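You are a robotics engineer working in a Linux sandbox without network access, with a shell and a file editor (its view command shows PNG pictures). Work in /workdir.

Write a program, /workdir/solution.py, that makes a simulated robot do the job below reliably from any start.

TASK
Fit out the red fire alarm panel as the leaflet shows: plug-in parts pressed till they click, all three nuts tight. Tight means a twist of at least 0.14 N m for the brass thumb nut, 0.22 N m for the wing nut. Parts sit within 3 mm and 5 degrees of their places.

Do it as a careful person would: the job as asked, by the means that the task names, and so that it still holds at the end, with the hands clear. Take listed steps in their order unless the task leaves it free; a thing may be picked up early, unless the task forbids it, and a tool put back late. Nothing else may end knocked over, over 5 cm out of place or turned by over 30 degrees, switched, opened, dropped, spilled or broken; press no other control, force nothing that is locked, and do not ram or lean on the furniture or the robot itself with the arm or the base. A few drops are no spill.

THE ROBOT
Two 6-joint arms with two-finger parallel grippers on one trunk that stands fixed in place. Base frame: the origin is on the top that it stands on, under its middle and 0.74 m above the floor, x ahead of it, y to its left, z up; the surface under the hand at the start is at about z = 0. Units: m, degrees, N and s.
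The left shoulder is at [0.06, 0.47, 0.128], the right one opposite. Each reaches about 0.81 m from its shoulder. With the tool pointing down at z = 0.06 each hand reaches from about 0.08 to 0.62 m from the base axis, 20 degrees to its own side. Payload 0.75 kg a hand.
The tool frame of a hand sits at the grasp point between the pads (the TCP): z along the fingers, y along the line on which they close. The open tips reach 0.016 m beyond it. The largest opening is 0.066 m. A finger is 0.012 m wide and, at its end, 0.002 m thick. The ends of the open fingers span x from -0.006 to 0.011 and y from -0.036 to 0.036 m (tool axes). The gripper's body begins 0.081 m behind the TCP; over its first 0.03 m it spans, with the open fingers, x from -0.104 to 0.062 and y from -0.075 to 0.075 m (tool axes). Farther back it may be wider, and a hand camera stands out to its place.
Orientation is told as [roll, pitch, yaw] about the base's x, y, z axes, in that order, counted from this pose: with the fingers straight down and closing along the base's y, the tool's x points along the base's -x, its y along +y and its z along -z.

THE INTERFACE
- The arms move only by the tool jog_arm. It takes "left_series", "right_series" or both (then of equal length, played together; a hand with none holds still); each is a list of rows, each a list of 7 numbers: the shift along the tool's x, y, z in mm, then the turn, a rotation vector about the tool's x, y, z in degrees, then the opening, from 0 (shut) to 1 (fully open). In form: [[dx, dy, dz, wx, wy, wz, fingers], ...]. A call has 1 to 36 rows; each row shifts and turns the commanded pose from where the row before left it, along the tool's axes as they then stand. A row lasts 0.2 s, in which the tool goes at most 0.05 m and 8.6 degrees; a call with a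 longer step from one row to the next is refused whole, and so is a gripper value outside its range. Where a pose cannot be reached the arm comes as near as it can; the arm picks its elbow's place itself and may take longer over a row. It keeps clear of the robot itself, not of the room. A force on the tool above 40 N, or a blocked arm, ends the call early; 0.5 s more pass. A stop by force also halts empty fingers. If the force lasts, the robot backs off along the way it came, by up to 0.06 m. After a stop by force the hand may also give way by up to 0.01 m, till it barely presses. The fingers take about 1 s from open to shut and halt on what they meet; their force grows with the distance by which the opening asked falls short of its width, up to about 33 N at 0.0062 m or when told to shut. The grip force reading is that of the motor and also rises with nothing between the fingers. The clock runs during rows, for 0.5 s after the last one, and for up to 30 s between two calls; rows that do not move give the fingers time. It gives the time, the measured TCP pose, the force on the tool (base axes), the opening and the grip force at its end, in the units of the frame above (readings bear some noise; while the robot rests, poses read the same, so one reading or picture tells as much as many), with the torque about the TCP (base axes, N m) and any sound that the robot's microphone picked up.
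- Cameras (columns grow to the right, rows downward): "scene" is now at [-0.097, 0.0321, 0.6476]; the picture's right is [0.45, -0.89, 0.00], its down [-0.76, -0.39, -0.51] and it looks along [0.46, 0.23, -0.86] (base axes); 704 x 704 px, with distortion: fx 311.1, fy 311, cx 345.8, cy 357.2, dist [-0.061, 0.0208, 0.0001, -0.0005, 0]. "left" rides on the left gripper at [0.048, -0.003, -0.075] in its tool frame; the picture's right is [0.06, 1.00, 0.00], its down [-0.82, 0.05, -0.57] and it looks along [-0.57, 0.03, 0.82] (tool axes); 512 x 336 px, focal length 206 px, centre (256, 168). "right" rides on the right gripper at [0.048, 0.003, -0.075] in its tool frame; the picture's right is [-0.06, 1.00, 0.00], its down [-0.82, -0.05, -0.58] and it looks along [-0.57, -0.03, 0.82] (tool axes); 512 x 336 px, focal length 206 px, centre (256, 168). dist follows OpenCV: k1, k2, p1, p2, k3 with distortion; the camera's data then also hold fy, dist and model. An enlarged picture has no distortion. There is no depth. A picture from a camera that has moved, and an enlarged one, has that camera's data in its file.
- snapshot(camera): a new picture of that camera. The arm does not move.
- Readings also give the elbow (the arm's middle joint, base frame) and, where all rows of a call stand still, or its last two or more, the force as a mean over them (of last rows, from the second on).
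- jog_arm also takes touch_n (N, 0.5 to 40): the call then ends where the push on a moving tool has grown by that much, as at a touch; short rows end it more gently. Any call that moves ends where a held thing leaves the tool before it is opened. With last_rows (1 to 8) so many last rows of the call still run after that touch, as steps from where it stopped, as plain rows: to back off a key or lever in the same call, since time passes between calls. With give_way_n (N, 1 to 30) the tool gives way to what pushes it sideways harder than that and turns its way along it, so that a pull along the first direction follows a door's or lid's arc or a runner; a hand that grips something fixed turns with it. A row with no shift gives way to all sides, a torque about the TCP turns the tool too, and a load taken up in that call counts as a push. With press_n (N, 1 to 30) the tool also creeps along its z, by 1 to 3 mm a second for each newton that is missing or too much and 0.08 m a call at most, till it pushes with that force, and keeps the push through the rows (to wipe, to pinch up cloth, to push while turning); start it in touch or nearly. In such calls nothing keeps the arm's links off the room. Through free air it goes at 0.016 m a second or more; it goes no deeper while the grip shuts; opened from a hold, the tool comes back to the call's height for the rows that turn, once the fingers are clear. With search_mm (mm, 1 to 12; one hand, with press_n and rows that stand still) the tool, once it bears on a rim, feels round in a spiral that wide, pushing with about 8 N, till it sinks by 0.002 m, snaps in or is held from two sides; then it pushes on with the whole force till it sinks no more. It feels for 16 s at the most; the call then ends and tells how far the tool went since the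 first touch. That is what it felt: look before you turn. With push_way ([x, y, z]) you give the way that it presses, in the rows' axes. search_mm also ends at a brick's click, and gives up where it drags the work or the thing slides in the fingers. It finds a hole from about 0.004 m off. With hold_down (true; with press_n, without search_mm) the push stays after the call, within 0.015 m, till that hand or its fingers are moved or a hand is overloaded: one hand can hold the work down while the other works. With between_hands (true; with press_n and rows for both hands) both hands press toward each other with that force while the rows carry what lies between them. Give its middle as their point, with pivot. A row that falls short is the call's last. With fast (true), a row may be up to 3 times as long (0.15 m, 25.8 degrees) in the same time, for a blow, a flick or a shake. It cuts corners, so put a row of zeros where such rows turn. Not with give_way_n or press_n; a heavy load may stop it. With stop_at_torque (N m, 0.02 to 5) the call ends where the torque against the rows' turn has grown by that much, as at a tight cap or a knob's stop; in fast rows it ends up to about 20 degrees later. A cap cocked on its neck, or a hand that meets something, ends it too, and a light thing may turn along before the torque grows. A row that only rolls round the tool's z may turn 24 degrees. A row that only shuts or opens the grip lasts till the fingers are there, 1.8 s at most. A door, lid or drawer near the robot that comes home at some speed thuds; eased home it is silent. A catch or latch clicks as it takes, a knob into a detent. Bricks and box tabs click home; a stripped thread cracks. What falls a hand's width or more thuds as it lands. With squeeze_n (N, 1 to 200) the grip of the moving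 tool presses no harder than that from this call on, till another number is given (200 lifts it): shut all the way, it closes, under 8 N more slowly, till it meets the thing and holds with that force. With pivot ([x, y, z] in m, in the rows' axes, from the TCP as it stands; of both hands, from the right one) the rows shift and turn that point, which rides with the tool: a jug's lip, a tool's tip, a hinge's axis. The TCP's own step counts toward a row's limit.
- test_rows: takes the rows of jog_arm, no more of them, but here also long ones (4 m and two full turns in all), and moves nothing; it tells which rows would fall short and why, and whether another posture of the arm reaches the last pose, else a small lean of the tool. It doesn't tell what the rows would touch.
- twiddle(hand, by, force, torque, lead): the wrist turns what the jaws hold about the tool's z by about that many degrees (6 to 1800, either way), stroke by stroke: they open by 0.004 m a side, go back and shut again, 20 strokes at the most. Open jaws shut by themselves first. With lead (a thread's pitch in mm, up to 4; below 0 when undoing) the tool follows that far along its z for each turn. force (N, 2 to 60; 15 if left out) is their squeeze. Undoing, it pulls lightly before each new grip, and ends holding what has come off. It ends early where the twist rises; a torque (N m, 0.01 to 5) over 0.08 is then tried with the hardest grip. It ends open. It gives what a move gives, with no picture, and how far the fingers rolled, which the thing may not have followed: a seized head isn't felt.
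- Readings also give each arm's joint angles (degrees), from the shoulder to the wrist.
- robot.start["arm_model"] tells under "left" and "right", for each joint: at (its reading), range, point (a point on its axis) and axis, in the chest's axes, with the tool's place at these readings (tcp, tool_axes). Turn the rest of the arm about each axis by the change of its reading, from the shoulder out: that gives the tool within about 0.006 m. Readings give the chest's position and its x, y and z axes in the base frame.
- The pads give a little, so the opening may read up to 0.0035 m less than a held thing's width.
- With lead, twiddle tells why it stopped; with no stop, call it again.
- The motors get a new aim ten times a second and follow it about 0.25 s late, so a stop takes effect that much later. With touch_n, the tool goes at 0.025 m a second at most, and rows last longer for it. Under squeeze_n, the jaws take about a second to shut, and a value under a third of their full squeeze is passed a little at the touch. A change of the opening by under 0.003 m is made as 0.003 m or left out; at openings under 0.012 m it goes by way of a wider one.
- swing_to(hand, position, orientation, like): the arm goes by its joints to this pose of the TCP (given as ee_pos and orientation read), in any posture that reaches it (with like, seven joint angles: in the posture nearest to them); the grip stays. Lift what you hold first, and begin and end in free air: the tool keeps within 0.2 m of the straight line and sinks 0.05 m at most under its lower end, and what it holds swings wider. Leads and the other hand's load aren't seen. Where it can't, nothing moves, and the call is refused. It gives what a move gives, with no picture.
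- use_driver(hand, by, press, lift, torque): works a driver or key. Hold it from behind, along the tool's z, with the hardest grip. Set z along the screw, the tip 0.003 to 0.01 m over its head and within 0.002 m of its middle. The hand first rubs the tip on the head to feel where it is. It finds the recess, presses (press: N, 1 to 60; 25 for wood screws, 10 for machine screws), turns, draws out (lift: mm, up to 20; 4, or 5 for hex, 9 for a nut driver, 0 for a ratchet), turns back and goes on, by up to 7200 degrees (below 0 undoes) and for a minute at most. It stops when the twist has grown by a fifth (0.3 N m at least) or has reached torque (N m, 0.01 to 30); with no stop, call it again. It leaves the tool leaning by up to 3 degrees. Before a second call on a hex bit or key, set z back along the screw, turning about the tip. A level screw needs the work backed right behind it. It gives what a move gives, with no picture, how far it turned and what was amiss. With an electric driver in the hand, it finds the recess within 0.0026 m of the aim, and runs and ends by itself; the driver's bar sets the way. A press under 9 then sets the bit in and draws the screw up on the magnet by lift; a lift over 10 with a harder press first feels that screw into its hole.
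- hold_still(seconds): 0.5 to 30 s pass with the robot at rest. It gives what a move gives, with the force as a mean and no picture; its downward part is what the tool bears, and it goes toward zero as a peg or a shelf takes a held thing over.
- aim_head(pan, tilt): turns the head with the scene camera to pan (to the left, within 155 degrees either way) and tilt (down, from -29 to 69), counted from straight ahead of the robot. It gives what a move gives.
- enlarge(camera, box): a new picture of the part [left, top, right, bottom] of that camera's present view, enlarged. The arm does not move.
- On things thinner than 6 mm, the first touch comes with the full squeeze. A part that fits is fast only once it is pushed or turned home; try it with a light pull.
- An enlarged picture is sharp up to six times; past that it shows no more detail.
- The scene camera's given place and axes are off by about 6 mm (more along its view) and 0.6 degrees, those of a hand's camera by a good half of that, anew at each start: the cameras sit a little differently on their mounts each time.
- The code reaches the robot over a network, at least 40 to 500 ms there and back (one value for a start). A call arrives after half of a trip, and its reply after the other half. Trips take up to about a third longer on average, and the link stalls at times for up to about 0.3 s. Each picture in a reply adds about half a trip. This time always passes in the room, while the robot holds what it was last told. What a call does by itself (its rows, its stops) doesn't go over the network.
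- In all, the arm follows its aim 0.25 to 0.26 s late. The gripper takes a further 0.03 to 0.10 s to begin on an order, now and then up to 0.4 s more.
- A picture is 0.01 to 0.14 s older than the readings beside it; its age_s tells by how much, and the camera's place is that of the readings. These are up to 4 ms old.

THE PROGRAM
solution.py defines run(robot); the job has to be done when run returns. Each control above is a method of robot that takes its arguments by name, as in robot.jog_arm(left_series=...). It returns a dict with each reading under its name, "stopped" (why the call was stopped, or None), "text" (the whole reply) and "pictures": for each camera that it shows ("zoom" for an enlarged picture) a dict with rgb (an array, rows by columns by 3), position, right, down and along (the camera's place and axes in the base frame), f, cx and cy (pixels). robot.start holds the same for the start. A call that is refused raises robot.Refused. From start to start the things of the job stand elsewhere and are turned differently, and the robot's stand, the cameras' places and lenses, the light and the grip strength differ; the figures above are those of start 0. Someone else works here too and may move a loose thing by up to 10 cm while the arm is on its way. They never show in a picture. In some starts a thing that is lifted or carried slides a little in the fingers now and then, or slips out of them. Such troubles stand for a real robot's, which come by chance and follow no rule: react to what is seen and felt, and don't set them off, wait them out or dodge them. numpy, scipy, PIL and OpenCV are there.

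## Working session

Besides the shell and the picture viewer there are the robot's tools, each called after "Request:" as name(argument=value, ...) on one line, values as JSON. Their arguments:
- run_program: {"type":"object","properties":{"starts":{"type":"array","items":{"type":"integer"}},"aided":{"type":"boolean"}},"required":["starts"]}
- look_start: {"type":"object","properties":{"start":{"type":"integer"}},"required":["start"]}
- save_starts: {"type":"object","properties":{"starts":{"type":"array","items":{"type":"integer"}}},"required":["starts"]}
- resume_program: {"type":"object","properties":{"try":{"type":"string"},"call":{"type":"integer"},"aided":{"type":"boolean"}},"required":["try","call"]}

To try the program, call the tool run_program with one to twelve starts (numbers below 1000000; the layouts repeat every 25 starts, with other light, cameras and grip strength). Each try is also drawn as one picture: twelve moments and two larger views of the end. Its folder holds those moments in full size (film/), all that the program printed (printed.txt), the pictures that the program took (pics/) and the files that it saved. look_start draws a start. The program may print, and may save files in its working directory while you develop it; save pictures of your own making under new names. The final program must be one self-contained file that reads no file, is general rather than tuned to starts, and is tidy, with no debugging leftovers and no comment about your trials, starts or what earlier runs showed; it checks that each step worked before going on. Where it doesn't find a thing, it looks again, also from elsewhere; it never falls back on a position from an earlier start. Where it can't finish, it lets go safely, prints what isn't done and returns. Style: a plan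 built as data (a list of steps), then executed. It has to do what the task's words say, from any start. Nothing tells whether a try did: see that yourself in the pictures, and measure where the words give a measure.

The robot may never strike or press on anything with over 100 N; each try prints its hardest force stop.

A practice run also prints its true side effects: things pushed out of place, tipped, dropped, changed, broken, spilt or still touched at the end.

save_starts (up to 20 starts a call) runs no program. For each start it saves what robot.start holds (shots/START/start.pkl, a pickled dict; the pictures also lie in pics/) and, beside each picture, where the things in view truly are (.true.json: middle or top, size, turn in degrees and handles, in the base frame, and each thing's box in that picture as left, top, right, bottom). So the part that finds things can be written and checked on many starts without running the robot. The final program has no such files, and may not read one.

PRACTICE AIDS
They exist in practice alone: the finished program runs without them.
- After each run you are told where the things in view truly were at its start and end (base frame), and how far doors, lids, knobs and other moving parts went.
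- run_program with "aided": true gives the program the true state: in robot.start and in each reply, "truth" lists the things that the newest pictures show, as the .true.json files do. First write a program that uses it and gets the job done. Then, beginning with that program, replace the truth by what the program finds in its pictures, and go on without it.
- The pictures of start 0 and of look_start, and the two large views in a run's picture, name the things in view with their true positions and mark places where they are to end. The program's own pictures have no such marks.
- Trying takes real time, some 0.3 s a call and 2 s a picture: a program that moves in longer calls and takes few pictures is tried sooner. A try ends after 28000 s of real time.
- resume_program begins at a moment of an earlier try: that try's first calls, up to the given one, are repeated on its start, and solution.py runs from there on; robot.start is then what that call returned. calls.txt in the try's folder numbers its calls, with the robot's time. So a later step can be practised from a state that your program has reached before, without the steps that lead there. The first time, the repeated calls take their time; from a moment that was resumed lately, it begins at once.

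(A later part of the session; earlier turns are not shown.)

```bash
cd /workdir; cat src/j_planning.py
```

```text
# ---------------------------------------------------------------------------
# Planning: which hand takes a thing how, and where it is set down for a new grasp if one will not do.
# ---------------------------------------------------------------------------

ROOM_BLOCKS = blocks(np.eye(4), spans([(-500, 1000, -1500, 1500, -100, 0), (735, 1000, -1500, 1500, 0, 1000),
                                       span(-30, 0, 140, 100, 60, 700)]))
EASY_LOW, EASY_HIGH = np.array([[-170, -100, 29, -125, 15, -168], [170, 68.5, 148, 125, 120, 168]]) * DEG
EASE = np.array([10, 6, 30, 70, 20, 25]) * DEG
UNEASE = np.array([1, 1, 3, 2, 1, 1])
MOST_TILT = 50 * DEG
HOVER = 0.04
SPARE_OPENING = 7
COST_OF_SETTING_DOWN = 3.0


def obstacles(things):
    """A thing that is out of sight counts where it was last seen."""
    lost = [blocks(t.last_seen, t.kind.hull) for t in things if t.T is None and t.last_seen is not None]
    return np.vstack([ROOM_BLOCKS, ROBOT_BLOCKS, *(thing.blocks for thing in placed(things)), *lost])


def opening_for(width):
    """How far the fingers open, in millimetres, to take or leave something so wide."""
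    return min(max(width + SPARE_OPENING, 13), FULL_OPENING / MM)


def tilts(tools):
    return np.arccos(np.clip(-tools[..., 2, 2], -1, 1))


def ways_to_set_down(thing, askew):
    """Upright, or as it lies; one that cannot be stood up in one move may go on another face.

    A wing nut rights itself from a lean, and lies still only on its wings' ends."""
    kind, now = thing.kind, levelled(thing.T)
    lying = bool(now[2, 2] < 0.5)
    if kind is WING_NUT:
        return [UPRIGHT, turn(x=34 * DEG), ON_WINGS] + [thing.T] * (lying and askew)
    roundabout = lying and (now[2, 2] < -0.5 or all(abs(now[2, axis]) > 0.5 for axis, _, _ in kind.grips if axis < 2) and kind.turns < 3)
    return [UPRIGHT] + [now] * lying + [rest for rest in kind.rests if abs(rest[2, 2]) < 0.5 and roundabout]


def posture_cost(q):
    room = np.nan_to_num(np.minimum(q - EASY_LOW, EASY_HIGH - q), nan=-1)
    return np.where((room > 0).all(-1), np.maximum(1 - room / EASE, 0) ** 2 @ UNEASE, np.inf)


def reach_cost(arm, tools):
    """How ill these poses, and those above them, suit an arm."""
    return sum(posture_cost(joint_angles(arm.shoulder, raised(tools, z))) for z in (0, HOVER)) + (tilts(tools) / MOST_TILT) ** 2


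def crowding_cost(tools, widths, fixed, least=0.5 * MM, rises=(0, 0.015, HOVER)):
    """How near the hand comes to other things on its way down to these poses; what lies beneath it counts less."""
    beneath = (fixed[:, 3:5].min(1) > 0.045) & (fixed[:, 2] + fixed[:, 5] < 0.02)
    gap, lowest = np.zeros((2, len(tools)))
    for width in np.unique(widths):
        boxes, these = hand_boxes(width, opening_for(width)), widths == width
        gap[these] = np.min([clearance(blocks(raised(tools[these], z), boxes), fixed[~beneath]) for z in rises], 0)
        lowest[these] = clearance(blocks(tools[these], boxes), fixed[beneath])
    free, gap = (gap > least) & (lowest > least - 0.5 * MM), np.minimum(gap, lowest + 3 * MM)
    return np.where(free, 2.5 * np.maximum(1 - gap / (5 * MM), 0) ** 2 + 0.5 * (1 - gap / FAR_ENOUGH), np.inf)


@functools.lru_cache(maxsize=None)
def grasps_of(kind):
    """The tool's poses in a thing's own frame, the widths gripped there, and the cost of each grasp."""
    rows = []
    for axis, width, spots in kind.grips:
        for spot, angle, flip, depth in itertools.product(spots, range(0, 360, 15), (1, -1)[:2 if kind.turns == 1 or axis == 2 else 1],
                                                          (4, 2.5) if kind is WING_NUT else (2.5, 1, -0.5)):
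            y = flip * np.eye(3)[axis]
            z = rotation(y * angle * DEG) @ np.eye(3)[axis - 1]
            tool = pose(np.multiply(spot, MM), np.c_[np.cross(y, z), y, z])
            tool = tool @ shift(-PAD_MIDDLE, 0, depth * MM - TIP)
            rows.append((tool, width, 0.15 * (4 - depth) + 1.5 * (norm(spot[:2]) * MM / kind.size.max() + (width < 6))))
    tools, widths, costs = map(np.array, zip(*rows))
    own = blocks(np.eye(4), kind.hull)
    free = np.array([clearance(blocks(tool[None], hand_boxes(w + 1, opening_for(w))), own)[0] > 0 for tool, w in zip(tools, widths)])
    return tools[free], widths[free], costs[free]


def clear_spots(things, kind):
    """Spots where a thing can be set down, within reach of both hands and of each."""
    grid = np.array(list(itertools.product(np.arange(0.08, 0.5, 0.02), np.arange(-0.4, 0.41, 0.02), [0])))
    whole_case = [blocks(t.T, spans([span(0, 0, 300, 220, 0, 30)])) for t in placed(things) if t.kind is CASE]
    radius, fixed = norm(kind.size[:2]) / 2 + 4 * MM, np.vstack([obstacles(things), *whole_case])
    grid[:, 2] = [ground_at(things, point) for point in grid]
    probes = np.array([pose(point) for point in grid])
    rim = np.array(circle(0, 0, 2 * radius, 0, 8))
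    level = [point[2] < 8 * MM and all(abs(ground_at(things, point + p) - point[2]) < MM for p in rim) for point in grid]
    cost = np.where(level, 0.0, np.inf)
    for weight, spare, low in ((np.inf, 0, 2), (2, 15, 8), (1, 35, 15), (0.5, 80, 45)):
        side = 2 * (radius / MM + spare)
        cost += np.where(clearance(blocks(probes, spans([span(0, 0, side, side, low, 150)])), fixed) > 0, 0, weight)
    spots = []
    for wish in ((0.17, 0), (0.2, 0), (0.22, 0.15), (0.22, -0.15)):
        best = np.argmin(cost + np.linalg.norm((grid[:, :2] - wish) * (5, 20), axis=1))
        spots += [grid[best]] * bool(np.isfinite(cost[best]))
        cost[np.linalg.norm(grid - grid[best], axis=1) < 0.05] = np.inf
    return spots


class Route:
    """The cheapest chain of grasps that takes a thing from where it is to its seat or, with no seat, out of the way.

    With askew, it may begin with a grasp that is not square to the thing's faces and serves only to fetch it."""

    def __init__(self, arms, things, thing, seat=None, tilt_cost=0, shunned=(), askew=False):
        self.arms, self.thing, self.kind, self.shunned = arms, thing, thing.kind, shunned
        self.others = [t for t in things if t is not thing]
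        self.fixed = obstacles(self.others)
        self.tools, self.widths, self.own_cost = grasps_of(self.kind)
        self.skewed = np.zeros(len(self.tools), bool)
        lying = shift(z=max(0, ground_at(self.others, thing.middle) - apply(thing.T, self.kind.corners)[:, 2].min())) @ thing.T
        if self.kind is WING_NUT and lying[2, 2] < 0.5:
            self.add_grounded_grasps(lying)
        if thing.holder:
            self.add_grasps(inverse(thing.grasp)[None], [thing.width], [0], thing.askew)
        elif askew:
            self.add_skewed_grasps(lying)
        self.held = np.arange(len(self.tools)) < bool(thing.holder)
        self.least_gaps = np.where(self.held, -1.5 * MM, 0.5 * MM)
        self.seat, self.stations, self.station_costs = seat, [], np.zeros((0, len(arms), len(self.tools)))
        self.seat_costs = np.full((len(arms), len(self.tools)), np.inf)
        if thing.holder:
            self.first_costs = self.seat_costs.copy()
            self.first_costs[arms.index(thing.holder), 0] = 0
        else:
            self.first_costs, variants = self.site_costs(lying, as_found=True)
        if seat is not None:
            self.seat_costs = self.site_costs(seat)[0] + np.where(self.skewed, np.inf, tilt_cost * (tilts(self.tools) / (45 * DEG)) ** 2)
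        self.solve()
        if self.cost > COST_OF_SETTING_DOWN + 1 + self.first_costs.min():
            self.add_stations()
        self.works = bool(np.isfinite(self.cost))
        self.arm, self.width, self.askew = arms[self.first[0]], self.widths[self.first[1]], self.skewed[self.first[1]]
        if not thing.holder:
            self.grasp = inverse(self.kind.likenesses[variants[self.first]] @ self.tools[self.first[1]])

    def add_grasps(self, tools, widths, costs, skewed):
        self.tools, self.widths, self.own_cost = np.vstack([tools, self.tools]), np.r_[widths, self.widths], np.r_[costs, self.own_cost]
        self.skewed = np.r_[np.full(len(tools), skewed), self.skewed]

    def add_skewed_grasps(self, T):
        """Adds grasps from every side that a hand can reach, with the fingertips clear of the ground."""
        angles = list(itertools.product(range(0, 360, 10), range(-48, 49, 8), (-24, -12, 0, 12, 24)))
        axes, corners = Rotation.from_euler("ZYX", angles, degrees=True).as_matrix() @ TOOL_DOWN, apply(T, self.kind.corners)
        for axis, _, spots in self.kind.grips:
            skews = np.arccos(np.minimum(np.abs(axes[:, :, 1] @ T[:3, axis]), 1)) * (self.kind.turns < 3 or axis == 2)
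            for spot in apply(T, np.multiply(spots, MM)):
                tools = np.array([pose(spot, R) for R in axes]) @ shift(-PAD_MIDDLE, 0, 2.5 * MM - TIP)
                widths = 2 * np.ceil(np.abs(axes[:, :, 1] @ (corners - spot).T).max(1) / MM)
                slope, heel = np.abs(axes[:, 2, 1]) * (widths / 2 + 5.5) * MM, np.abs(axes[:, 2, 0]) * 5.5 * MM
                tips = np.maximum(spot[2] - 2 * MM, corners[:, 2].min() + slope + heel + 1.5 * MM)
                tools[:, 2, 3] += tips - (spot[2] - 2 * MM)
                keep = (skews < 40 * DEG) & (widths < 58) & (tilts(tools) < MOST_TILT) & (tips + slope - heel < corners[:, 2].max() - 3 * MM)
                keep[keep] = np.isfinite(np.min([reach_cost(arm, tools[keep]) for arm in self.arms], 0))
                self.add_grasps(inverse(T) @ tools[keep], widths[keep], 2 + (skews[keep] / (15 * DEG)) ** 2, True)

    def add_grounded_grasps(self, T):
        """Adds grasps that take a lying wing nut however it has rolled, with a fingertip down on the ground."""
        across, ground, middle = unit(T[:3, 0] * (1, 1, 0.7)), apply(T, self.kind.corners)[:, 2].min(), apply(T, (0, 0, 0.011))
        for y, pitch in itertools.product((across, -across), np.arange(-48, 49, 8) * DEG):
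            down = unit(y * y[2] - UP)
            z = rotation(y * pitch) @ down
            tool = pose(axes=np.c_[np.cross(y, z), y, z])
            toe = apply(tool, (PAD_MIDDLE + np.clip(-20 * tool[2, 0], -5.7, 6) * MM, 0, TIP))
            tool[:3, 3] = middle + down * (ground + (1.1 + 24.5 * abs(y[2])) * MM - middle[2]) / down[2] - toe
            self.add_grasps((inverse(T) @ tool)[None], [35.5], [0.8 + abs(y[2]) * (4 + 30 * pitch ** 2)], False)

    def turning_cost(self, T):
        """A thing that is held askew cannot be turned over."""
        return np.where(self.skewed & (T[2, :3] @ self.thing.T[2, :3] < 0.8), np.inf, 0)

    def site_costs(self, T, as_found=False):
        """The cost of each grasp for each arm at a pose of the thing, and which of its likenesses that is for."""
        tools = (T @ self.kind.likenesses)[:, None] @ self.tools
        costs = np.full((len(self.arms), *tools.shape[:2]), np.inf)
        upright = tilts(tools) < (MOST_TILT if T[2, 3] < 0.07 else 80 * DEG) + 8 * DEG * self.held
        for cost, arm in zip(costs, self.arms):
            cost[upright] = reach_cost(arm, tools[upright])
            if as_found:
                cost[upright] += 0.15 * np.nan_to_num(np.abs(joint_angles(arm.shoulder, tools[upright]) - arm.joints)).max(1)
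            for shunned_arm, tool in self.shunned:
                cost += 2.0 * (shunned_arm is arm) * (np.abs(tools - tool)[..., :3, :] * (1, 1, 1, 10) < 0.35).all((-1, -2))
        usable = np.isfinite(costs).any(0)
        grasp = np.nonzero(usable)[1]
        costs[:, usable] += crowding_cost(tools[usable], self.widths[grasp], self.fixed, self.least_gaps[grasp])
        return costs.min(1) + self.own_cost + self.turning_cost(T), costs.argmin(1)

    def add_stations(self):
        """Adds places to set the thing down; those that the route uses are then weighed with the things round them."""
        kind, tables, spots = self.kind, [], clear_spots(self.others, self.kind)
        for rest in ways_to_set_down(self.thing, bool(self.skewed.any())):
            lying = kind.resting(rest, 0, 0, 0)
            tools = (lying @ kind.likenesses)[:, None] @ self.tools
            variant, grasp = np.nonzero(tilts(tools) < MOST_TILT + 8 * DEG * self.held)
            low = crowding_cost(tools[variant, grasp], self.widths[grasp], ROOM_BLOCKS[:1], self.least_gaps[grasp], (0,))
            variant, grasp, low = (a[np.isfinite(low)] for a in (variant, grasp, low))
            for spot, yaw in itertools.product(spots, range(0, 360 // (kind.turns if rest is UPRIGHT else 1), 30)):
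                place = pose(spot) @ turn(z=yaw * DEG)
                table = np.full(self.seat_costs.shape, np.inf)
                for row, arm in zip(table, self.arms):
                    np.minimum.at(row, grasp, reach_cost(arm, place @ tools[variant, grasp]) + low)
                self.stations.append(place @ lying)
                tables.append(table + self.own_cost + self.turning_cost(lying))
        if self.thing.holder and self.seat is None:
            self.stations.append(self.thing.T)
            tables.append(self.site_costs(self.thing.T)[0] + 6)
        self.station_costs, weighed = np.array(tables).reshape(-1, *self.seat_costs.shape), set()
        for _ in range(40):
            unweighed = set(self.solve()) - weighed
            if not unweighed:
                break
            for i in unweighed:
                self.station_costs[i] = np.maximum(self.station_costs[i], self.site_costs(self.stations[i])[0])
            weighed |= unweighed

    def solve(self):
        """Works back from the seat; gives the numbers of the stations on the best route."""
        holding, levels = self.seat_costs, []
        for _ in range(0 if not self.stations else 1 if self.seat is None else 2):
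            onward = (self.station_costs + (0 if self.seat is None else holding)).reshape(len(self.stations), -1)
            via = self.station_costs + (onward.min(1) + COST_OF_SETTING_DOWN)[:, None, None]
            levels.append((np.where(via.min(0) < self.seat_costs, via.argmin(0), -1), onward.argmin(1)))
            holding = np.minimum(self.seat_costs, via.min(0))
        total = self.first_costs + holding
        self.cost, self.first = total.min(), np.unravel_index(total.argmin(), total.shape)
        state, used = self.first, []
        for choice, onward in reversed(levels):
            if choice[state] < 0:
                break
            used.append(choice[state])
            state = np.unravel_index(onward[used[-1]], total.shape)
        self.station = self.stations[used[0]] if used else None
        return used

    def next_pose(self):
        """Where the held thing goes next, turned as suits the hand best."""
        T = self.seat if self.station is None else self.station
        return T @ self.kind.likenesses[self.site_costs(T)[1][self.first]]


class Wrench:
    """The arm that turns a nut on its stud from above, and the first and last angles of its wrist."""

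    def __init__(self, arms, others, nut):
        self.nut, (self.width, height, inset) = nut, (15, 3.2, 1.5) if nut.kind is WING_NUT else (20, 7.2, 0.7)
        self.grasp, self.sweep = pose((0, 0, height * MM + TIP), TOOL_DOWN) @ shift(-inset * MM), round(nut.kind.size[0] / MM)
        choices, angles = [], np.linspace(EASY_LOW[5], EASY_HIGH[5], 23) * 0.98
        for arm in arms:
            q = joint_angles(arm.shoulder, nut.T @ self.grasp)
            ease = reach_cost(arm, nut.T @ self.grasp @ turn(z=-q[5])) if np.isfinite(q).all() else np.inf
            if np.isfinite(ease):
                tools = np.array([nut.T @ self.grasp @ turn(z=a - q[5]) for a in angles])
                free = np.isfinite(crowding_cost(tools, np.full(len(tools), self.sweep), obstacles(others), MM, (0,)))
                runs = [[a for a, _ in run] for clear, run in itertools.groupby(zip(angles, free), lambda p: p[1]) if clear]
                choices += [(ease - 0.2 * len(run), arm, run[0], run[-1]) for run in runs if run[-1] - run[0] > 2.2 * math.pi / nut.kind.turns]
        if not choices:
            raise Trouble(f"the {nut.kind.name} cannot be turned")
        _, self.arm, self.first, self.last = min(choices, key=lambda c: c[0])

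    def start(self):
        """The tool's pose at which the next stroke begins."""
        wrist = joint_angles(self.arm.shoulder, self.nut.T @ self.grasp)[5]
        begin = self.first + (wrist - self.first) % (2 * math.pi / self.nut.kind.turns)
        return self.nut.T @ turn(z=wrist - begin) @ self.grasp


def fingertip_on(arms, others, thing):
    """The arm with which shut fingers can bear on the middle of a seated thing's top, and its tool in the thing's frame."""
    top = thing.T @ shift(z=thing.kind.size[2])
    tools = np.array([top @ turn(z=yaw * DEG) @ turn(y=pitch * DEG) @ pose(axes=TOOL_DOWN) @ shift(-PAD_MIDDLE, 0, -TIP)
                      for yaw in range(0, 360, 15) for pitch in (0, -10, 10, -20, 20, -30, 30)])
    costs = np.array([reach_cost(arm, tools) for arm in arms]) + 10 * tilts(tools) ** 2
    costs += crowding_cost(tools, np.zeros(len(tools), int), obstacles(others))
    if not np.isfinite(costs.min()):
        raise Trouble(f"the {thing.kind.name} cannot be pressed")
    arm, tool = np.unravel_index(costs.argmin(), costs.shape)
    return arms[arm], inverse(thing.T) @ tools[tool]


def overlook(arm, point, things):
    """A pose of the tool from which its camera sees the bench round a point from above, or None."""
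    tools = np.array([pose(point) @ turn(z=yaw * DEG) @ turn(y=pitch * DEG) @ pose(axes=TOOL_DOWN) @ shift(z=-0.19)
                      for yaw in range(0, 360, 15) for pitch in (-30, -15, 0, 15, 30)])
    cost = posture_cost(joint_angles(arm.shoulder, tools)) + 2 * tilts(tools) + np.abs(tools[:, 0, 1])
    cost[clearance(blocks(tools, hand_boxes(0, 66) + np.r_[0, 0, 0, [0.015] * 3]), obstacles(things)) < 6 * MM] = np.inf
    return tools[cost.argmin()] if np.isfinite(cost.min()) else None


def viewpoint(arm, thing, others, near):
    """A pose of the tool, not far from some joints, from which its camera sees a thing's telling faces aslant."""
    tools = []
    for yaw, pitch, slant, away in itertools.product(range(0, 360, 15), (-45, -25, 0, 25), (18, 38), (0.15, 0.2)):
        R = turn(z=yaw * DEG) @ turn(y=pitch * DEG) @ pose(axes=TOOL_DOWN)
        sight = np.array([-math.sin(slant * DEG), 0, math.cos(slant * DEG)])
        tools.append(pose(thing.middle) @ R @ pose(-arm.mount[:3, 3] - (away + thing.kind.size.max() / 3) * sight))
    tools = np.array(tools)
    eyes, q = (tools @ arm.mount)[:, :3, 3], joint_angles(arm.shoulder, tools)
    sights = unit(thing.middle - eyes)
    telling = np.abs(sights @ thing.T[:3, thing.kind.turns:3] if thing.kind.marked and thing.kind.turns < 3 else sights[:, 2:]).min(1)
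    cost = posture_cost(q) + 0.3 * np.nan_to_num(np.abs(q - near)).max(1) + 8 * np.linalg.norm(eyes - thing.middle, axis=1)
    cost += 8 * np.maximum(0.55 - telling, 0) + 3 * np.abs(sights[:, 2] + 0.8)
    roomy = hand_boxes(0, 66) + np.r_[0, 0, 0, [0.01] * 3]
    order = np.argsort(cost)[:min(60, np.isfinite(cost).sum())]
    order = order[clearance(blocks(tools[order], roomy), obstacles([thing, *others])) > 6 * MM][:15]
    if not len(order):
        raise Trouble(f"the {thing.kind.name} cannot be looked at")
    spots = apply(thing.T, thing.kind.middle + 0.35 * thing.kind.size * list(itertools.product((-1, 0, 1), repeat=3)))
    for i in order:
        view = View(arm.lens, tools[i] @ arm.mount)
        cost[i] += 6 * np.mean(view.cast(view.pixels(spots), bodies_near(others, thing.middle))[0] < view.depth(spots))
    return tools[order[cost[order].argmin()]]


def carried_blocks(arm, jaws, load):
    """The room that a hand needs, with what it holds, while its fingers go to an opening."""
    own = blocks(np.eye(4), hand_boxes(*sorted(round(width / MM) for width in (jaws, arm.opening))))
    return own if load is None else np.vstack([own, blocks(load.grasp, load.kind.hull)])


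def moved(own, T):
    return np.c_[apply(T, own[:, :3]), own[:, 3:6], (T[:3, :3] @ own[:, 6:].reshape(-1, 3, 3)).reshape(-1, 9)]


def headroom(arm, T, own, fixed):
    """The least rise over a pose at which the hand has room all round."""
    rises = np.arange(0, 0.125, 0.008)
    tools = np.array([shift(z=z) @ T for z in rises])
    within_reach = np.logical_and.accumulate(np.isfinite(posture_cost(joint_angles(arm.shoulder, tools))) | (rises == 0))
    gap = clearance(np.array([moved(own, tool) for tool in tools[within_reach]]), fixed)
    return rises[np.argmax(np.minimum(gap, 11 * MM) - 0.04 * rises[within_reach])]


def travel_path(arm, goal, own, fixed):
    """Joints that take the hand clear of everything to the goal."""
    roomy = own + np.r_[0, 0, 0, [4 * MM] * 3, [0] * 9]

    def carried(q):
        return moved(roomy, tool_pose(arm.shoulder, q))

    def ways_out(q):
        T, lowest = tool_pose(arm.shoulder, q), corners_of(carried(q))[..., 2].min()
        inward = (arm.shoulder[:3, 3] - T[:3, 3]) * (1, 1, 0)
        easier = unit(inward) * np.sign(norm(inward) - 0.3)
        poses = [pose(back * easier + max(height - lowest, 0.01) * UP) @ T for height in (0.06, 0.1, 0.16) for back in (0, 0.03, 0.08)]
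        above = [p for p in joint_angles(arm.shoulder, np.array(poses)) if np.isfinite(posture_cost(p))]
        above.append(q + np.array([0, -1, 0, 0, 1, 0]) * max(0.12 - lowest, 0.02) / 0.5)
        return [[q], *([q, p] for p in above), *([q, p, np.r_[p[0], -5 * DEG, 100 * DEG, 0, 85 * DEG, p[5]]] for p in above)]

    @functools.lru_cache(maxsize=None)
    def tightness(a, b):
        a, b = np.array(a), np.array(b)
        samples = [a + t * (b - a) for t in np.linspace(0, 1, 2 + int(np.abs((b - a) * (20, 20, 15, 8, 8, 5)).max()))]
        gaps_along = clearance(np.array([carried(q) for q in samples]), fixed)
        return max(0.0, min(gaps_along[0], gaps_along[-1]) - gaps_along.min() - MM)

    def length(stops):
        return sum(0.15 + np.abs((b - a) * (1.5, 3, 2, 1, 1, 1)).max() for a, b in itertools.pairwise(stops))

    best, least = None, 8 * MM
    for stops in sorted((out + back[::-1] for out in ways_out(arm.joints) for back in ways_out(goal)), key=length):
        worst = max(tightness(tuple(a), tuple(b)) for a, b in itertools.pairwise(stops))
        if worst < least:
            best, least = stops, worst
        if least == 0:
            break
    if best is None:
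        raise Trouble(f"no clear way for the {arm.side} arm")
    return [q for a, b in itertools.pairwise(best) for q in [*arm.sweep(b, a), b]]
```

```bash
cd /workdir; sed -n 805,865p runs/019_start6/trace.txt | cut -c1-200; echo ======; sed -n 812,842p runs/019_start7/trace.txt | cut -c1-260
```

```text
   998s r n=13 d=[ -11.6 -355.4   -8. ] err=[ 0.3  0.2  1.8  0.1 -0.1 -0. ] F=[ 9.9  5.9 -2.8]   
   999s swing moved [-0.2 -0.1 -0.1] bias was [ 0.1 -0.1  0.2  0.  -0.1 -0. ] 
  sight #152 [0.66, 0.66, 0.67, 0.65] [-0.1 -0.5 -0.1  0.1  0.1 -0.9] at [ 421.9 -286.1   25.6] low 5.6
 route card r seat  cost 2.9 w=44 cpu 74
 * pick
   1003s r n=13 d=[55.5 -7.2 -1.9] err=[-0.3 -0.6  0.1  0.1  0.   0.1] F=[-10.1  -2.7   0.5]   
   1004s swing moved [ 0.2 -0.1  0. ] bias was [ 0.1  0.  -0.  -0.1 -0.   0.2] 
  sight #153 [0.6, 0.3, 0.29, 0.53] [ 0.   1.4 -1.5  4.6  0.4  0.5] at [ 422.  -284.7   24.1] low 3.9
   1006s r n=3 d=[  0.8   0.3 -22.4] err=[ 0.3 -0.  -0.6 -0.3  0.1  0.2] F=[1.6 0.8 4.5]   
  sight #154 [0.45, 0.5, 0.47, 0.51] [ 1.8  2.1  1.4 -5.6 -0.4 -0.3] at [ 423.8 -282.6   25.5] low 5.5
   1006s r n=1 d=[2.4 3.9 0.2] err=[ 0.3 -0.5 -0.5  0.4 -0.2 -0.3] F=[-10.8  -4.    1.7]   
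   1007s r n=1 d=[-0.3 -0.1 -0.1] err=[ 0.9 -0.5  0.3  0.  -0.2 -0. ] F=[-12.5  -3.6  -1.6]   
   1008s r n=1 d=[-0.5  0.1 -6.5] err=[ 0.5 -0.3  0.4  0.   0.2 -0.1] F=[ 2.6 -0.4  5.3]   
   1009s r n=1 d=[-0.9  0.5 -5.7] err=[-0.4  0.2  1.3 -0.2  0.2 -0.1] F=[2.6 0.4 5.8]   
   1010s r n=1 d=[ 0.7  0.5 -5.2] err=[ 0.2  0.6  0.4 -0.2  0.2  0.2] F=[2.3 1.  6.9]   
   grip 0 -> 42.9 30.4 moved [-0.4 -0.2 -0.7  0.3 -0.  -0.1] 
   1013s r n=5 d=[-0.3 -0.4 40. ] err=[-0.3 -0.4  0.   0.1  0.1 -0.1] F=[-0.7 -0.3 -8.8]   
  held #155 [0.43, 0.5, 0.51, 0.5, 0.51, 0.51] [ -9.9   0.   -4.1  -0.1 -10.9   0.3] o=42.9
 route card r seat  cost 2.1 w=44 cpu 75
 * insert
   1016s r n=11 d=[-43.5 332.7   2.1] err=[-0.  -0.6 -1.6 -0.1 -0.2 -0.2] F=[-11.6 -14.9  -2.9]   
   1017s swing moved [-0.1 -0.   0.1] bias was [ 0.   0.  -0.3  0.1  0.3 -0. ] 
  held #156 [0.56] [-0.6 -0.   1.1  0.   0.2 -0. ] o=42.9
  panel #156 [(0.58, 732)] [-0.1  0.2 -0.2 -0.1  0.   0.1]
   1019s r n=3 d=[  0.3   0.5 -12.5] err=[ 0.3 -0.5 -0.  -0.1 -0.  -0.2] F=[2.4 2.6 5. ]   
  held #157 [0.59] [-0.4 -0.   0.8 -0.1  0.2 -0. ] o=42.9
  panel #157 [(0.55, 1408)] [ 0.1  0.   0.1 -0.  -0.  -0. ]
   1020s r n=1 d=[-0.4  0.1 -4.5] err=[-0.2 -0.5 -2.  -0.3  0.1  0. ] F=[-6.3 -9.5 -0.1]   
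   1021s r n=1 d=[-0.6 -0.  -2.1] err=[-0.8 -0.6 -2.1 -0.3  0.2  0. ] F=[-12.6 -16.1  -1.3]   
   1021s r n=1 d=[0.6 0.9 0.3] err=[-0.3  0.4  1.7 -0.1 -0.   0.3] F=[-0.8 -1.7  4. ]   
   1022s r n=1 d=[ 0.1 -0.1 -0.2] err=[-0.2  0.2  1.5 -0.1 -0.1  0.2] F=[-2.3 -1.6  3.1]   
   1023s r n=1 d=[-0.   0.  -0.1] err=[-0.2  0.2  1.4 -0.1 -0.1  0.2] F=[-1.5 -2.6  3.2]   
   1024s r n=1 d=[-0.4 -0.  -6.2] err=[-0.4 -0.  -3.7 -0.2  0.3  0. ] F=[-0.9 -0.   4.4] push=2  
   1025s r n=1 d=[ 0.   0.7 -4.8] err=[ 0.   0.7 -2.3  0.1  0.1 -0.1] F=[2.8 4.2 5.8] push=2  
  held #158 [0.63] [-0.3 -0.   0.3  0.6 -0.1  0.1] o=42.9
  entered h -2.1 tilt 25
   1027s r n=1 d=[-0.5  0.1 -1.4] err=[-0.5  0.1 -0.4  0.2 -0.   0. ] F=[ 4.7  6.4 18.7] push=7  
   1028s r n=1 d=[ 0.1 -0.  -0.1] err=[ 0.1 -0.   0.9  0.1  0.1  0.1] F=[ 1.1  2.  25.8] push=12  
   1029s r n=1 d=[ 0.3 -0.3 -1.1] err=[ 0.3 -0.3 -0.1  0.1  0.1 -0.2] F=[-0.6 -1.1 30.9] push=17  
   1030s r n=1 d=[ 0.1 -0.9 -2.3] err=[ 0.1 -0.9 -1.3 -0.2  0.  -0.1] F=[ 3.   4.3 36.1] push=21  
  let go [-1.  -0.2 -9.  -0.1  1.1  0.2]
   1032s r n=1 d=[-0.1 -0.1  0.8] err=[-0.1 -0.1  0.8 -0.  -0.1  0.1] F=[-7.9 -9.4 -3.9]   
   grip 51 -> 50.9 0.0 moved [-0.1  1.1  0.6  0.4 -0.   0. ] 
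   1034s r n=5 d=[ 0.5  0.3 42.1] err=[ 0.2  0.3  2.1  0.3 -0.3  0. ] F=[-2.5 -1.7 -7. ]   
 * push_home
   1039s r n=19 d=[-137.9 -544.6  202.9] err=[ 1.5  0.6  0.7  0.2 -0.4  0.2] F=[ 7.2 -0.5  5.8]   
   1040s swing moved [-0.2 -0.  -0. ] bias was [ 0.  -0.1  0.   0.   0.  -0.2] 
   1046s l n=26 d=[ 136.2 -451.2 -203.2] err=[ 1.2 -1.1 -0.4 -0.2 -0.1 -0.1] F=[-12.6  17.2  -3.5]   
   1047s swing moved [0.2 0.1 0.1] bias was [-0.  -0.1  0.2  0.   0.  -0.1] 
  panel #159 [(0.7, 926)] [ 0.3 -1.1 -0.5  0.2  0.1 -0. ]
TROUBLE the card is not in its seat #159 [0.22, 0.1, 0.25, 0.11]
 * recover
   1048s l n=1 d=[0.2 0.1 1.2] err=[ 0.2  0.1  1.2 -0.   0.   0. ] F=[ 1.  -2.8  0.1]   
   1050s l n=5 d=[-0.7  0.8 28.8] err=[-0.7  0.8 -1.2  0.2  0.1 -0. ] F=[-1.5  1.7 -8.2]   
 route card l seat  cost 1.2 w=44 cpu 77
 * examine
   1054s l n=13 d=[ 23.8  47.2 -34.7] err=[ 0.6 -0.4 -0.7  0.  -0.2  0. ] F=[ 14.6 -17.6   0.7]   
   1054s swing moved [-0.7  0.7 -0.4] bias was [ 0.  -0.1  0.  -0.1  0.1  0.1] 
TROUBLE the card is not where it was #161 [0.27, 0.35, 0.31, 0.35]
 * recover
   1057s l n=1 d=[ 0.1 -0.2  0.5] err=[ 0.1 -0.2  0.5 -0.1  0.  -0.1] F=[-2.5  2.4 -1.9]   
======
 * insert
   1102s l n=28 d=[-34.9 338.    1.8] err=[-0.1 -1.4  0.  -0.2  0.  -0.1] F=[ 1.8 -1.5  5.3]   
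   1103s swing moved [-0.1  0.1 -0.1] bias was [ 0.  -0.1 -0.  -0.   0.2  0.1] 
  held #155 [0.42, 0.45, 0.41, 0.35, 0.37, 0.38] [ 3.7  0.5  2.5  0.7 -2.6  0.1] o=42.8
  panel #155 [(0.67, 706)] [-0.  -0.1 -0.  -0.  -0.  -0.2]
   1106s l n=3 d=[ -1.3  -5.  -14.5] err=[-0.  -0.4 -0.5 -0.   0.1 -0. ] F=[ 0.2 -0.6  4.5]   
  held #156 [0.36, 0.33, 0.35, 0.31, 0.31, 0.18] [ 3.5 -0.1 -3.3 -1.3  2.9  0.4] o=42.8
  panel #156 [(0.68, 1297)] [-0.1  0.1  0.1 -0.  -0.1  0. ]
   1108s l n=1 d=[ 0.6 -0.6 -3.2] err=[-0.6 -0.2 -0.9  0.2 -0.2  0.1] F=[-3.7  1.6  2.5]   
  held #157 [0.38, 0.34, 0.28, 0.25, 0.3, 0.27] [ 2.1  0.1 -1.5  1.7  2.2  0.1] o=42.8
  panel #157 [(0.6, 1315)] [ 0.1  0.5  0.4  0.  -0.   0.1]
   1109s l n=1 d=[-1.4  0.7 -0.9] err=[-0.3  0.3  1.4 -0.   0.1  0.1] F=[10.3 -7.6 -1.7]   
   1110s l n=1 d=[ 0.   0.5 -0.5] err=[-0.1  0.6  1.7  0.1 -0.   0.3] F=[ 9.5 -7.5 -0.8]   
   1111s l n=1 d=[-0.4 -1.1 -1.9] err=[-0.3 -0.6  0.1 -0.2  0.1 -0.2] F=[10.  -6.5 -0.7]   
   1112s l n=1 d=[-0.4  0.2 -0.8] err=[-0.6 -0.5  0.9 -0.3  0.1 -0.2] F=[ 9.1 -7.8  1.1]   
   1113s l n=1 d=[ 0.7  1.3 -2.3] err=[-0.4  1.2 -0.8 -0.1 -0.3  0.1] F=[-9.3  6.9 -0.3]   
   1114s l n=1 d=[ 0.8 -0.2 -0.8] err=[ 0.4  1.  -0.7  0.   0.1  0.2] F=[-10.1   6.2  -2.7]   
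   1115s l n=1 d=[ 0.8 -0.4 -2.3] err=[ 1.   0.7 -0.3  0.2  0.1  0.1] F=[-9.8  8.   0.7]   
   1116s l n=1 d=[ 0.3 -0.  -2. ] err=[ 0.3 -0.   0.5  0.2  0.1 -0.5] F=[ 2.  -0.5 13.3] push=2  
   1117s l n=1 d=[ 0.   0.  -0.1] err=[ 0.   0.   2.4 -0.  -0.  -0.1] F=[ 0.9 -1.4 17.4] push=2  
  held #158 [0.33, 0.27, 0.31, 0.29, 0.18, 0.29] [ 1.3 -0.1  1.1 -3.3  3.4 -1.4] o=42.8
  entered h 4.8 tilt 10
   1119s l n=1 d=[ 0.1  0.  -0.1] err=[ 0.1  0.   0.9  0.  -0.   0. ] F=[ 1.3 -1.3 20.8] push=7  
   1121s l n=1 d=[ 0.2 -0.2 -0.4] err=[ 0.2 -0.2  0.6 -0.  -0.1 -0.1] F=[ 1.6 -2.2 26.5] push=12  
   1122s l n=1 d=[ 0.5  0.2 -1. ] err=[ 0.5  0.2  0.   0.2 -0.2  0.2] F=[ 2.6 -2.  34. ] push=17  
   !! stopped in row 3 (left hand): the force on the tool passed its limit at 40 N (the readings are from after the stop); the commanded pose is now the measured one [] [373.2 331.8  58.6] [-30.5   8.  115.   11.9  60.9  57.4]
   1123s l n=1 d=[-0.   0.3  0.3] err=[-0.   0.3  1.3  0.1 -0.  -0.2] F=[ 0.1 -0.8 39.3] push=19 stopped in row 3 (left hand): the force on the tool passed its limit at 40 N (the readings are from after the stop); the commanded pose is now the measured one 
TROUBLE the left arm was stopped: stopped in row 3 (left hand): the force on the tool passed its limit at 40 N (the readings are from after the stop); the commanded pose is now the measured one #158 [0.31, 0.29, 0.18, 0.29]
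 * recover
   grip 0 -> 42.8 33.0 moved [ 0.1 -0.   0.1 -0.   0.  -0. ] 
   1125s swing moved [ 0.1 -0.2  0.1] bias was [ 0.1  0.1 -0.   0.1 -0.  -0.1] 
```

```bash
cd /workdir; cat src/f_arm.py
```

```text
# ---------------------------------------------------------------------------
# The arms: soft joints with friction, whose readings are corrected by a calibration.
# ---------------------------------------------------------------------------

FULL_OPENING = 0.066
FRICTION = np.array([0.13, 0.49, 0.36, 0.14, 0.2, 0.15]) * DEG    # a moving joint trails its aim by this,
FRICTION_BY_SAG = np.array([0, 0.455, 0, 0, 0, 0])                # by this share of its sag
GIVE = np.array([0.4, 0.42, 0.27, 0.7, 0.8, 3.5]) * DEG           # and by this for each N m of load
LEAST_TURN = np.array([0.02, 0.04, 0.03, 0.05, 0.05, 0.12]) * DEG
COST_OF_TURNING_BACK = np.array([0.3, 8, 1.5, 0.5, 0.5, 0.1])
ROW_LIMITS = np.array([0.0495, 8.5 * DEG])
MOST_ROWS = 36
HARDEST_PUSH = 37.0


class Trouble(Exception):
    """A step that did not work out."""


def zoom_box(pixel, half_height, width, height):
    """The part of a picture round a pixel, of the picture's own shape."""
    half = np.array([width / height, 1]) * np.clip(half_height, height / 12, height / 2)
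    middle = np.clip(pixel, half, np.array([width, height]) - half)
    return [float(v) for v in (*(middle - half), *(middle + half))]


class Arm:
    ERRORS = np.r_[[5 * MM] * 3, [0.4 * DEG] * 2, [1 * DEG] * 3, [3 * DEG] * 3, [3.5 * MM] * 3, [0.35 * DEG] * 3]

    def __init__(self, robot, side):
        start = robot.start
        self.robot, self.side = robot, side
        self.given_shoulder = pose(np.add(start["chest position"], start["arm_model"][side]["point"][1]))
        self.lens = start["pictures"][side]
        self.bias, self.strain, self.pressure, self.clicked = np.zeros(6), 0.0, 0.0, False
        self.take(start)
        self.given_mount = inverse(self.read) @ camera_pose(self.lens)
        self.set_errors(np.zeros(len(self.ERRORS)))
        self.aim, self.aim_known, self.jaws = self.read, False, self.opening

    def set_errors(self, errors):
        """Shift and lean of the shoulder, zeros of the joints, shift and turn of the camera's mount."""
        self.errors = errors
        self.shoulder = nudged(self.given_shoulder, np.r_[errors[:5], 0])
        self.zeros = errors[5:11]
        self.mount = nudged(self.given_mount, errors[11:])

    def camera(self, reading):
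        return tool_pose(self.shoulder, reading + self.zeros) @ self.mount

    def error_rates(self, reading, point):
        """The step that each error gives to a thing at this point which is fixed to the camera."""
        q = reading + self.zeros
        tool = tool_pose(self.shoulder, q)
        joints = joint_rates(self.shoulder, q)
        joints[:3] += np.cross(joints[3:].T, point - tool[:3, 3]).T
        mount = lever(point - (tool @ self.mount)[:3, 3]) @ np.kron(np.eye(2), tool[:3, :3])
        return np.c_[lever(point - self.shoulder[:3, 3])[:, :5], joints, mount]

    @property
    def joints(self):
        return self.reading + self.zeros

    @property
    def twist(self):
        """The torque with which the wrist turns the tool about its own z."""
        return -float(self.torque @ self.read[:3, 2])

    @property
    def tool(self):
        return tool_pose(self.shoulder, self.joints)

    def take(self, reply):
        axes = Rotation.from_euler("xyz", reply[self.side + "_orientation"], degrees=True).as_matrix() @ TOOL_DOWN
        self.set_read(pose(reply[self.side + "_ee_pos"], axes))
        self.opening = reply[self.side + "_opening"]
        self.force = np.array(reply.get(self.side + "_mean force", reply[self.side + "_force"]))
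        self.torque = np.array(reply[self.side + "_ft_torque"])
        self.reply, self.lens_to_read = self.listen(reply), None

    def listen(self, reply):
        """Notes a part's snapping home, and its popping out again."""
        for sound in re.findall("snap|click|pop", " ".join(str(value) for key, value in reply.items() if "hear" in key)):
            self.clicked = sound != "pop"
        return reply

    def set_read(self, T):
        self.read, self.reading = T, joint_angles(self.given_shoulder, T)

    @staticmethod
    def sag(q):
        """How far above a joint its aim lies when friction plays no part."""
        upper_arm, forearm, hand = np.sin([q[1] + 0.2, q[1] + q[2], q[1] + q[2] + q[4]])
        return np.array([0, -0.51 - 1.08 * upper_arm - 0.19 * forearm - 0.14 * hand, -0.41 * forearm, 0, 0, 0]) * DEG

    def friction(self, q):
        return FRICTION + FRICTION_BY_SAG * np.abs(self.sag(q))

    def slack(self):
        return joint_angles(self.given_shoulder, self.aim) - self.reading - self.sag(self.reading) - self.bias - self.strain

    def lose_aim(self):
        """After a call that has moved the commanded pose by itself."""
        self.aim, self.aim_known, self.strain, self.pressure = self.read, False, 0.0, 0.0

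    def swing(self, q):
        """Goes to joints that are near by, after which the commanded pose is known exactly."""
        aim = tool_pose(self.given_shoulder, q - self.zeros + self.sag(q))
        angles = Rotation.from_matrix(aim[:3, :3] @ TOOL_DOWN).as_euler("xyz", degrees=True)
        like = np.insert(q * ((-1, 1, 1, -1, 1, -1) if self.side == "left" else 1) / DEG, 2, 0)
        try:
            self.take(self.robot.swing_to(hand=self.side, position=aim[:3, 3].tolist(), orientation=angles.tolist(),
                                          like=like.tolist()))
        except self.robot.Refused:
            return
        self.aim, self.aim_known, self.bias, self.strain, self.pressure = aim, True, np.zeros(6), 0.0, 0.0
        if self.reply["stopped"]:
            self.lose_aim()

    def send(self, rows, **options):
        self.take(self.robot.jog_arm(**{self.side + "_series": rows}, **options))
        if self.reply["stopped"] or any("out of reach" in key for key in self.reply):
            self.lose_aim()
            return False
        return True

    def row(self, step=(0,) * 6):
        return [*map(float, step), float(np.clip(self.jaws / FULL_OPENING, 0, 1))]

    def holds(self, width, leeway=5):
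        return max(width - leeway, 1.5) < self.opening / MM < width + 3

    def grip(self, jaws, **options):
        self.jaws = jaws
        self.send([self.row()] * 2, **options)

    def follow(self, path, push=None, learn=True, rest=1, loose=False, **options):
        """Takes the joints through a list of angles, one to a row, making up for friction and sag.

        push lists a force for each row which the tool is to exert there; loose leaves no pull on the joints.
        Tells whether all rows ran."""
        if not self.aim_known:
            self.swing(self.joints)
        start, slack = self.reading, self.slack()
        here, aim, rows, travel = start, self.aim, [], np.zeros(6)
        for i, q in enumerate(path):
            step = q - self.zeros - here
            step = step * (np.abs(step) > LEAST_TURN)
            here, travel = here + step, np.where(step * travel < 0, 0, travel) + step
            slack = np.where(step != 0, np.sign(step) * self.friction(here), slack) * (not loose)
            strain = 0 if push is None else GIVE * (joint_rates(self.shoulder, q)[:3].T @ push[i])
            change = difference(tool_pose(self.given_shoulder, here + self.sag(here) + self.bias + slack + strain), aim)
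            count = max(1, math.ceil(max(np.linalg.norm(change.reshape(2, 3), axis=1) / ROW_LIMITS)))
            for _ in range(count):
                local = (change.reshape(2, 3) @ aim[:3, :3]) / count
                rows.append(self.row([*local[0] / MM, *local[1] / DEG]))
                aim = aim @ pose(local[0], rotation(local[1]))
        rows += [self.row()] * rest
        if not all(self.send(rows[i:i + MOST_ROWS], **options) for i in range(0, len(rows), MOST_ROWS)):
            return False
        self.aim, self.strain, self.pressure = aim, strain, 0.0 if push is None else -push[-1][2]
        if learn and push is None:
            slid = (np.abs(travel) > 0.7 * DEG) | ((self.reading - start) * np.sign(travel) > 0.1 * DEG)
            found, friction = self.slack(), self.friction(here)
            excess = np.where(slid, found - slack, found - np.clip(found, -friction, friction))
            self.bias = np.clip(self.bias + (0.6 if norm(change[:3]) < 6 * MM else 0.3) * excess, -DEG, DEG)
        return True

    def relax(self):
        """Takes the strain off the joints, so that the tool stays where it is when it lets go."""
        self.follow([self.joints], learn=False, loose=True)

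    def roll(self, angle, stride=23 * DEG, **options):
        """Turns the last joint alone; tells whether it went all the way."""
        count = min(math.ceil(abs(angle) / stride), MOST_ROWS)
        done = self.send([self.row((0, 0, 0, 0, 0, angle / count / DEG))] * count, **options)
        self.aim = self.aim @ turn(z=angle * done)
        return done

    def steer(self, goal, point=None):
        """The joints for a small move; those with much friction turn back only where the others can't do it."""
        tool, slack = self.tool, self.slack()
        frame = lever(np.zeros(3) if point is None else point - tool[:3, 3])
        frame = frame / np.array([0.2 * MM, 0.2 * MM, 0.7 * MM, 0.35 * DEG, 0.35 * DEG, 0.25 * DEG])[:, None]
        rates, miss = frame @ joint_rates(self.shoulder, self.joints), frame @ difference(goal, tool)
        choices = []
        for free in itertools.product((1,), (0, 1), (0, 1), (0, 1), (0, 1), (1,)):
            step = np.linalg.lstsq(rates * free, miss, rcond=1e-6)[0] * free
            choices.append((norm(rates @ step - miss) ** 2 + COST_OF_TURNING_BACK @ (step * slack < 0), step))
        return self.joints + min(choices, key=lambda c: c[0])[1]

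    def is_at(self, goal, within, point=None):
        """Whether the tool, or a point that rides with it, is so near sideways; in height and turn it may be farther."""
        miss = lever(np.zeros(3) if point is None else point - self.tool[:3, 3]) @ difference(goal, self.tool)
        return norm(miss[:2]) < within and abs(miss[2]) < 2 * within and norm(miss[3:]) < within * 1.6 * DEG / MM

    def go(self, path, **options):
        if not self.follow(path, **options):
            raise Trouble(f"the {self.side} arm was stopped: {self.reply['stopped']}")

    def settle(self, goal, within, point=None, tries=5, learn=True):
        for _ in range(tries):
            if self.is_at(goal, within, point):
                return True
            self.go([self.steer(goal, point)], rest=0, learn=learn)
        return self.is_at(goal, within, point)

    def lower(self, goal, hold, within, point=lambda: None, stride=2.5 * MM):
        """Sinks to a pose by steps that correct the miss sideways; waits at the height hold till that is small."""
        waits = stalls = 0
        while (left := self.tool[2, 3] - goal[2, 3]) > 0.7 * MM and stalls < 3:
            lined_up = waits > 5 or left < hold - 1.5 * MM or self.is_at(raised(goal, left), within, point())
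            height = max(left - stride, 0 if lined_up else min(hold, left))
            self.go([self.steer(raised(goal, height), point())], rest=0, learn=height > hold - 0.5 * MM)
            waits += height > left - 0.7 * MM
            stalls += height <= left - 0.7 * MM < self.tool[2, 3] - goal[2, 3] - 0.4 * MM

    def line(self, goal, start=None, stride=0.025):
        """The joints along a straight move of the tool that slows at its end."""
        start = self.tool if start is None else start
        step = difference(goal, start)
        length, left = max(norm(step[:3]), norm(step[3:]) * 0.2, 1e-6), [0.0]
        while left[-1] + min(stride, 2.5 * MM + 1.5 * left[-1]) < length:
            left.append(left[-1] + min(stride, 2.5 * MM + 1.5 * left[-1]))
        path = joint_angles(self.shoulder, np.array([nudged(start, step * (1 - d / length)) for d in left[::-1]]))
        if np.isnan(path).any():
            raise Trouble(f"out of the {self.side} arm's reach")
        return list(path)

    def slide(self, goal, stride=0.025, learn=True):
        self.go(self.line(goal, stride=stride), learn=learn)

    def press(self, force, depth=0.0):
        """Bears down with a force, and with that of an aim so much lower; gives how far the tool sank."""
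        start = self.tool
        forces = np.linspace(self.pressure, force, 2 + int(abs(force - self.pressure) / 6))[1:]
        self.go([joint_angles(self.shoulder, shift(z=-depth) @ start)] * len(forces), push=-np.outer(forces, UP), rest=2)
        return start[2, 3] - self.tool[2, 3]

    def touch_down(self, most):
        """Sinks till the tool meets something, by so much at the most."""
        while most > 0 and not self.clicked:
            sunk = self.press(2, 2.5 * MM)
            most = most - sunk if sunk > 0.6 * MM else 0

    def press_home(self):
        """Bears down ever harder till there is a click, the arm is near its limit or the tool slips on."""
        floor = self.tool[2, 3] - 5 * MM
        while not self.clicked and max(norm(self.force) + 1, self.pressure) < HARDEST_PUSH and self.tool[2, 3] > floor:
            self.press(self.pressure + np.clip(0.7 * (HARDEST_PUSH - norm(self.force)), 1, 5), MM)

    def feel_round(self):
        """Feels in a spiral for the hole that the held thing has missed."""
        self.send([self.row()] * 2, press_n=8, search_mm=3, push_way=(-self.read[2, :3]).tolist())
        self.swing(self.joints)

    def sweep(self, goal, start=None):
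        """The joints along a move in which they all turn evenly."""
        start = self.joints if start is None else start
        probes = [tool_pose(self.shoulder, start + t * (goal - start)) for t in np.linspace(0, 1, 7)]
        steps = np.array([difference(a, b) for a, b in zip(probes[1:], probes)]).reshape(-1, 2, 3)
        count = max(1, math.ceil(6 * (np.linalg.norm(steps, axis=2) / ROW_LIMITS).max() / 0.93))
        return [start + (goal - start) * (i + 1) / count for i in range(count)]

    def look(self, point=None, radius=None, screens=()):
        """A picture from the hand's camera: the whole view, or so far round a point."""
        if point is None:
            picture = self.listen(self.robot.snapshot(camera=self.side))["pictures"][self.side]
        else:
            wide = View(self.lens, self.camera(self.reading))
            box = zoom_box(wide.pixels(point), wide.f * radius / wide.depth(point), wide.width, wide.height)
            picture = self.listen(self.robot.enlarge(camera=self.side, box=box))["pictures"]["zoom"]
        lens = camera_pose(picture)
        if self.lens_to_read is None:
            self.lens_to_read = inverse(lens) @ self.read
        self.set_read(lens @ self.lens_to_read)
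        fingers = finger_screen(round(self.opening / MM))
        view = View(picture, self.camera(self.reading), [(fingers, self.tool), *screens])
        view.reading = self.reading
        return view
```

```bash
cd /workdir; cat dev/show.py; python3 dev/show.py 019_start6 152 153 154 155 157 159; grep -n "CARD\b" src/c_models.py
```

```text
"""show.py RUN idx [idx..] [RUN idx..]; idx suffix: b=before state, n=no overlay; -> tmp/a.jpg"""
exec(open('/workdir/dev/lib.py').read())
KINDS={k.name:k for k in list(globals().values()) if isinstance(k,Kind)}
def bodies(p,key):
    out=[]
    for n,T,h,g,f in p.get(key,p['before']):
        if h==p['side'] and h: out.append((KINDS[n].shape,p['tool']@g))
        elif T is not None and not h and n not in('leaflet',): out.append((KINDS[n].shape,T))
    return out
def picture(p,mode=''):
    v=view_of(p);B=[] if 'n' in mode else [b for b in bodies(p,'before' if 'b' in mode else 'after') if v.inside(v.pixels(apply(b[1],b[0].points))).any()]
    im=draw(v,B,1);return cv2.resize(im,(512,336)) if im.shape[0]!=336 and 's' not in mode else im
if __name__=='__main__':
    ims=[]
    for a in sys.argv[1:]:
        if 'start' in a: L=load(a);continue
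        i=int(a.rstrip('bns'));im=picture(L[i],a);cv2.putText(im,a+' '+L[i].get('tag',''),(4,14),0,.5,(255,255,0));ims.append(im)
    n=2 if len(ims)<5 else 3;ims+=[0*ims[0]]*(-len(ims)%n)
    cv2.imwrite('/workdir/tmp/a.jpg',np.vstack([np.hstack(ims[i:i+n]) for i in range(0,len(ims),n)])[...,::-1],[1,90])
212:CARD = Kind("card", box(0, 0, 4.3, 44, 0, 40, (35, 70, 135), 0.7) + box(0, 0, 6, 18, 19, 33, BLACK)
```

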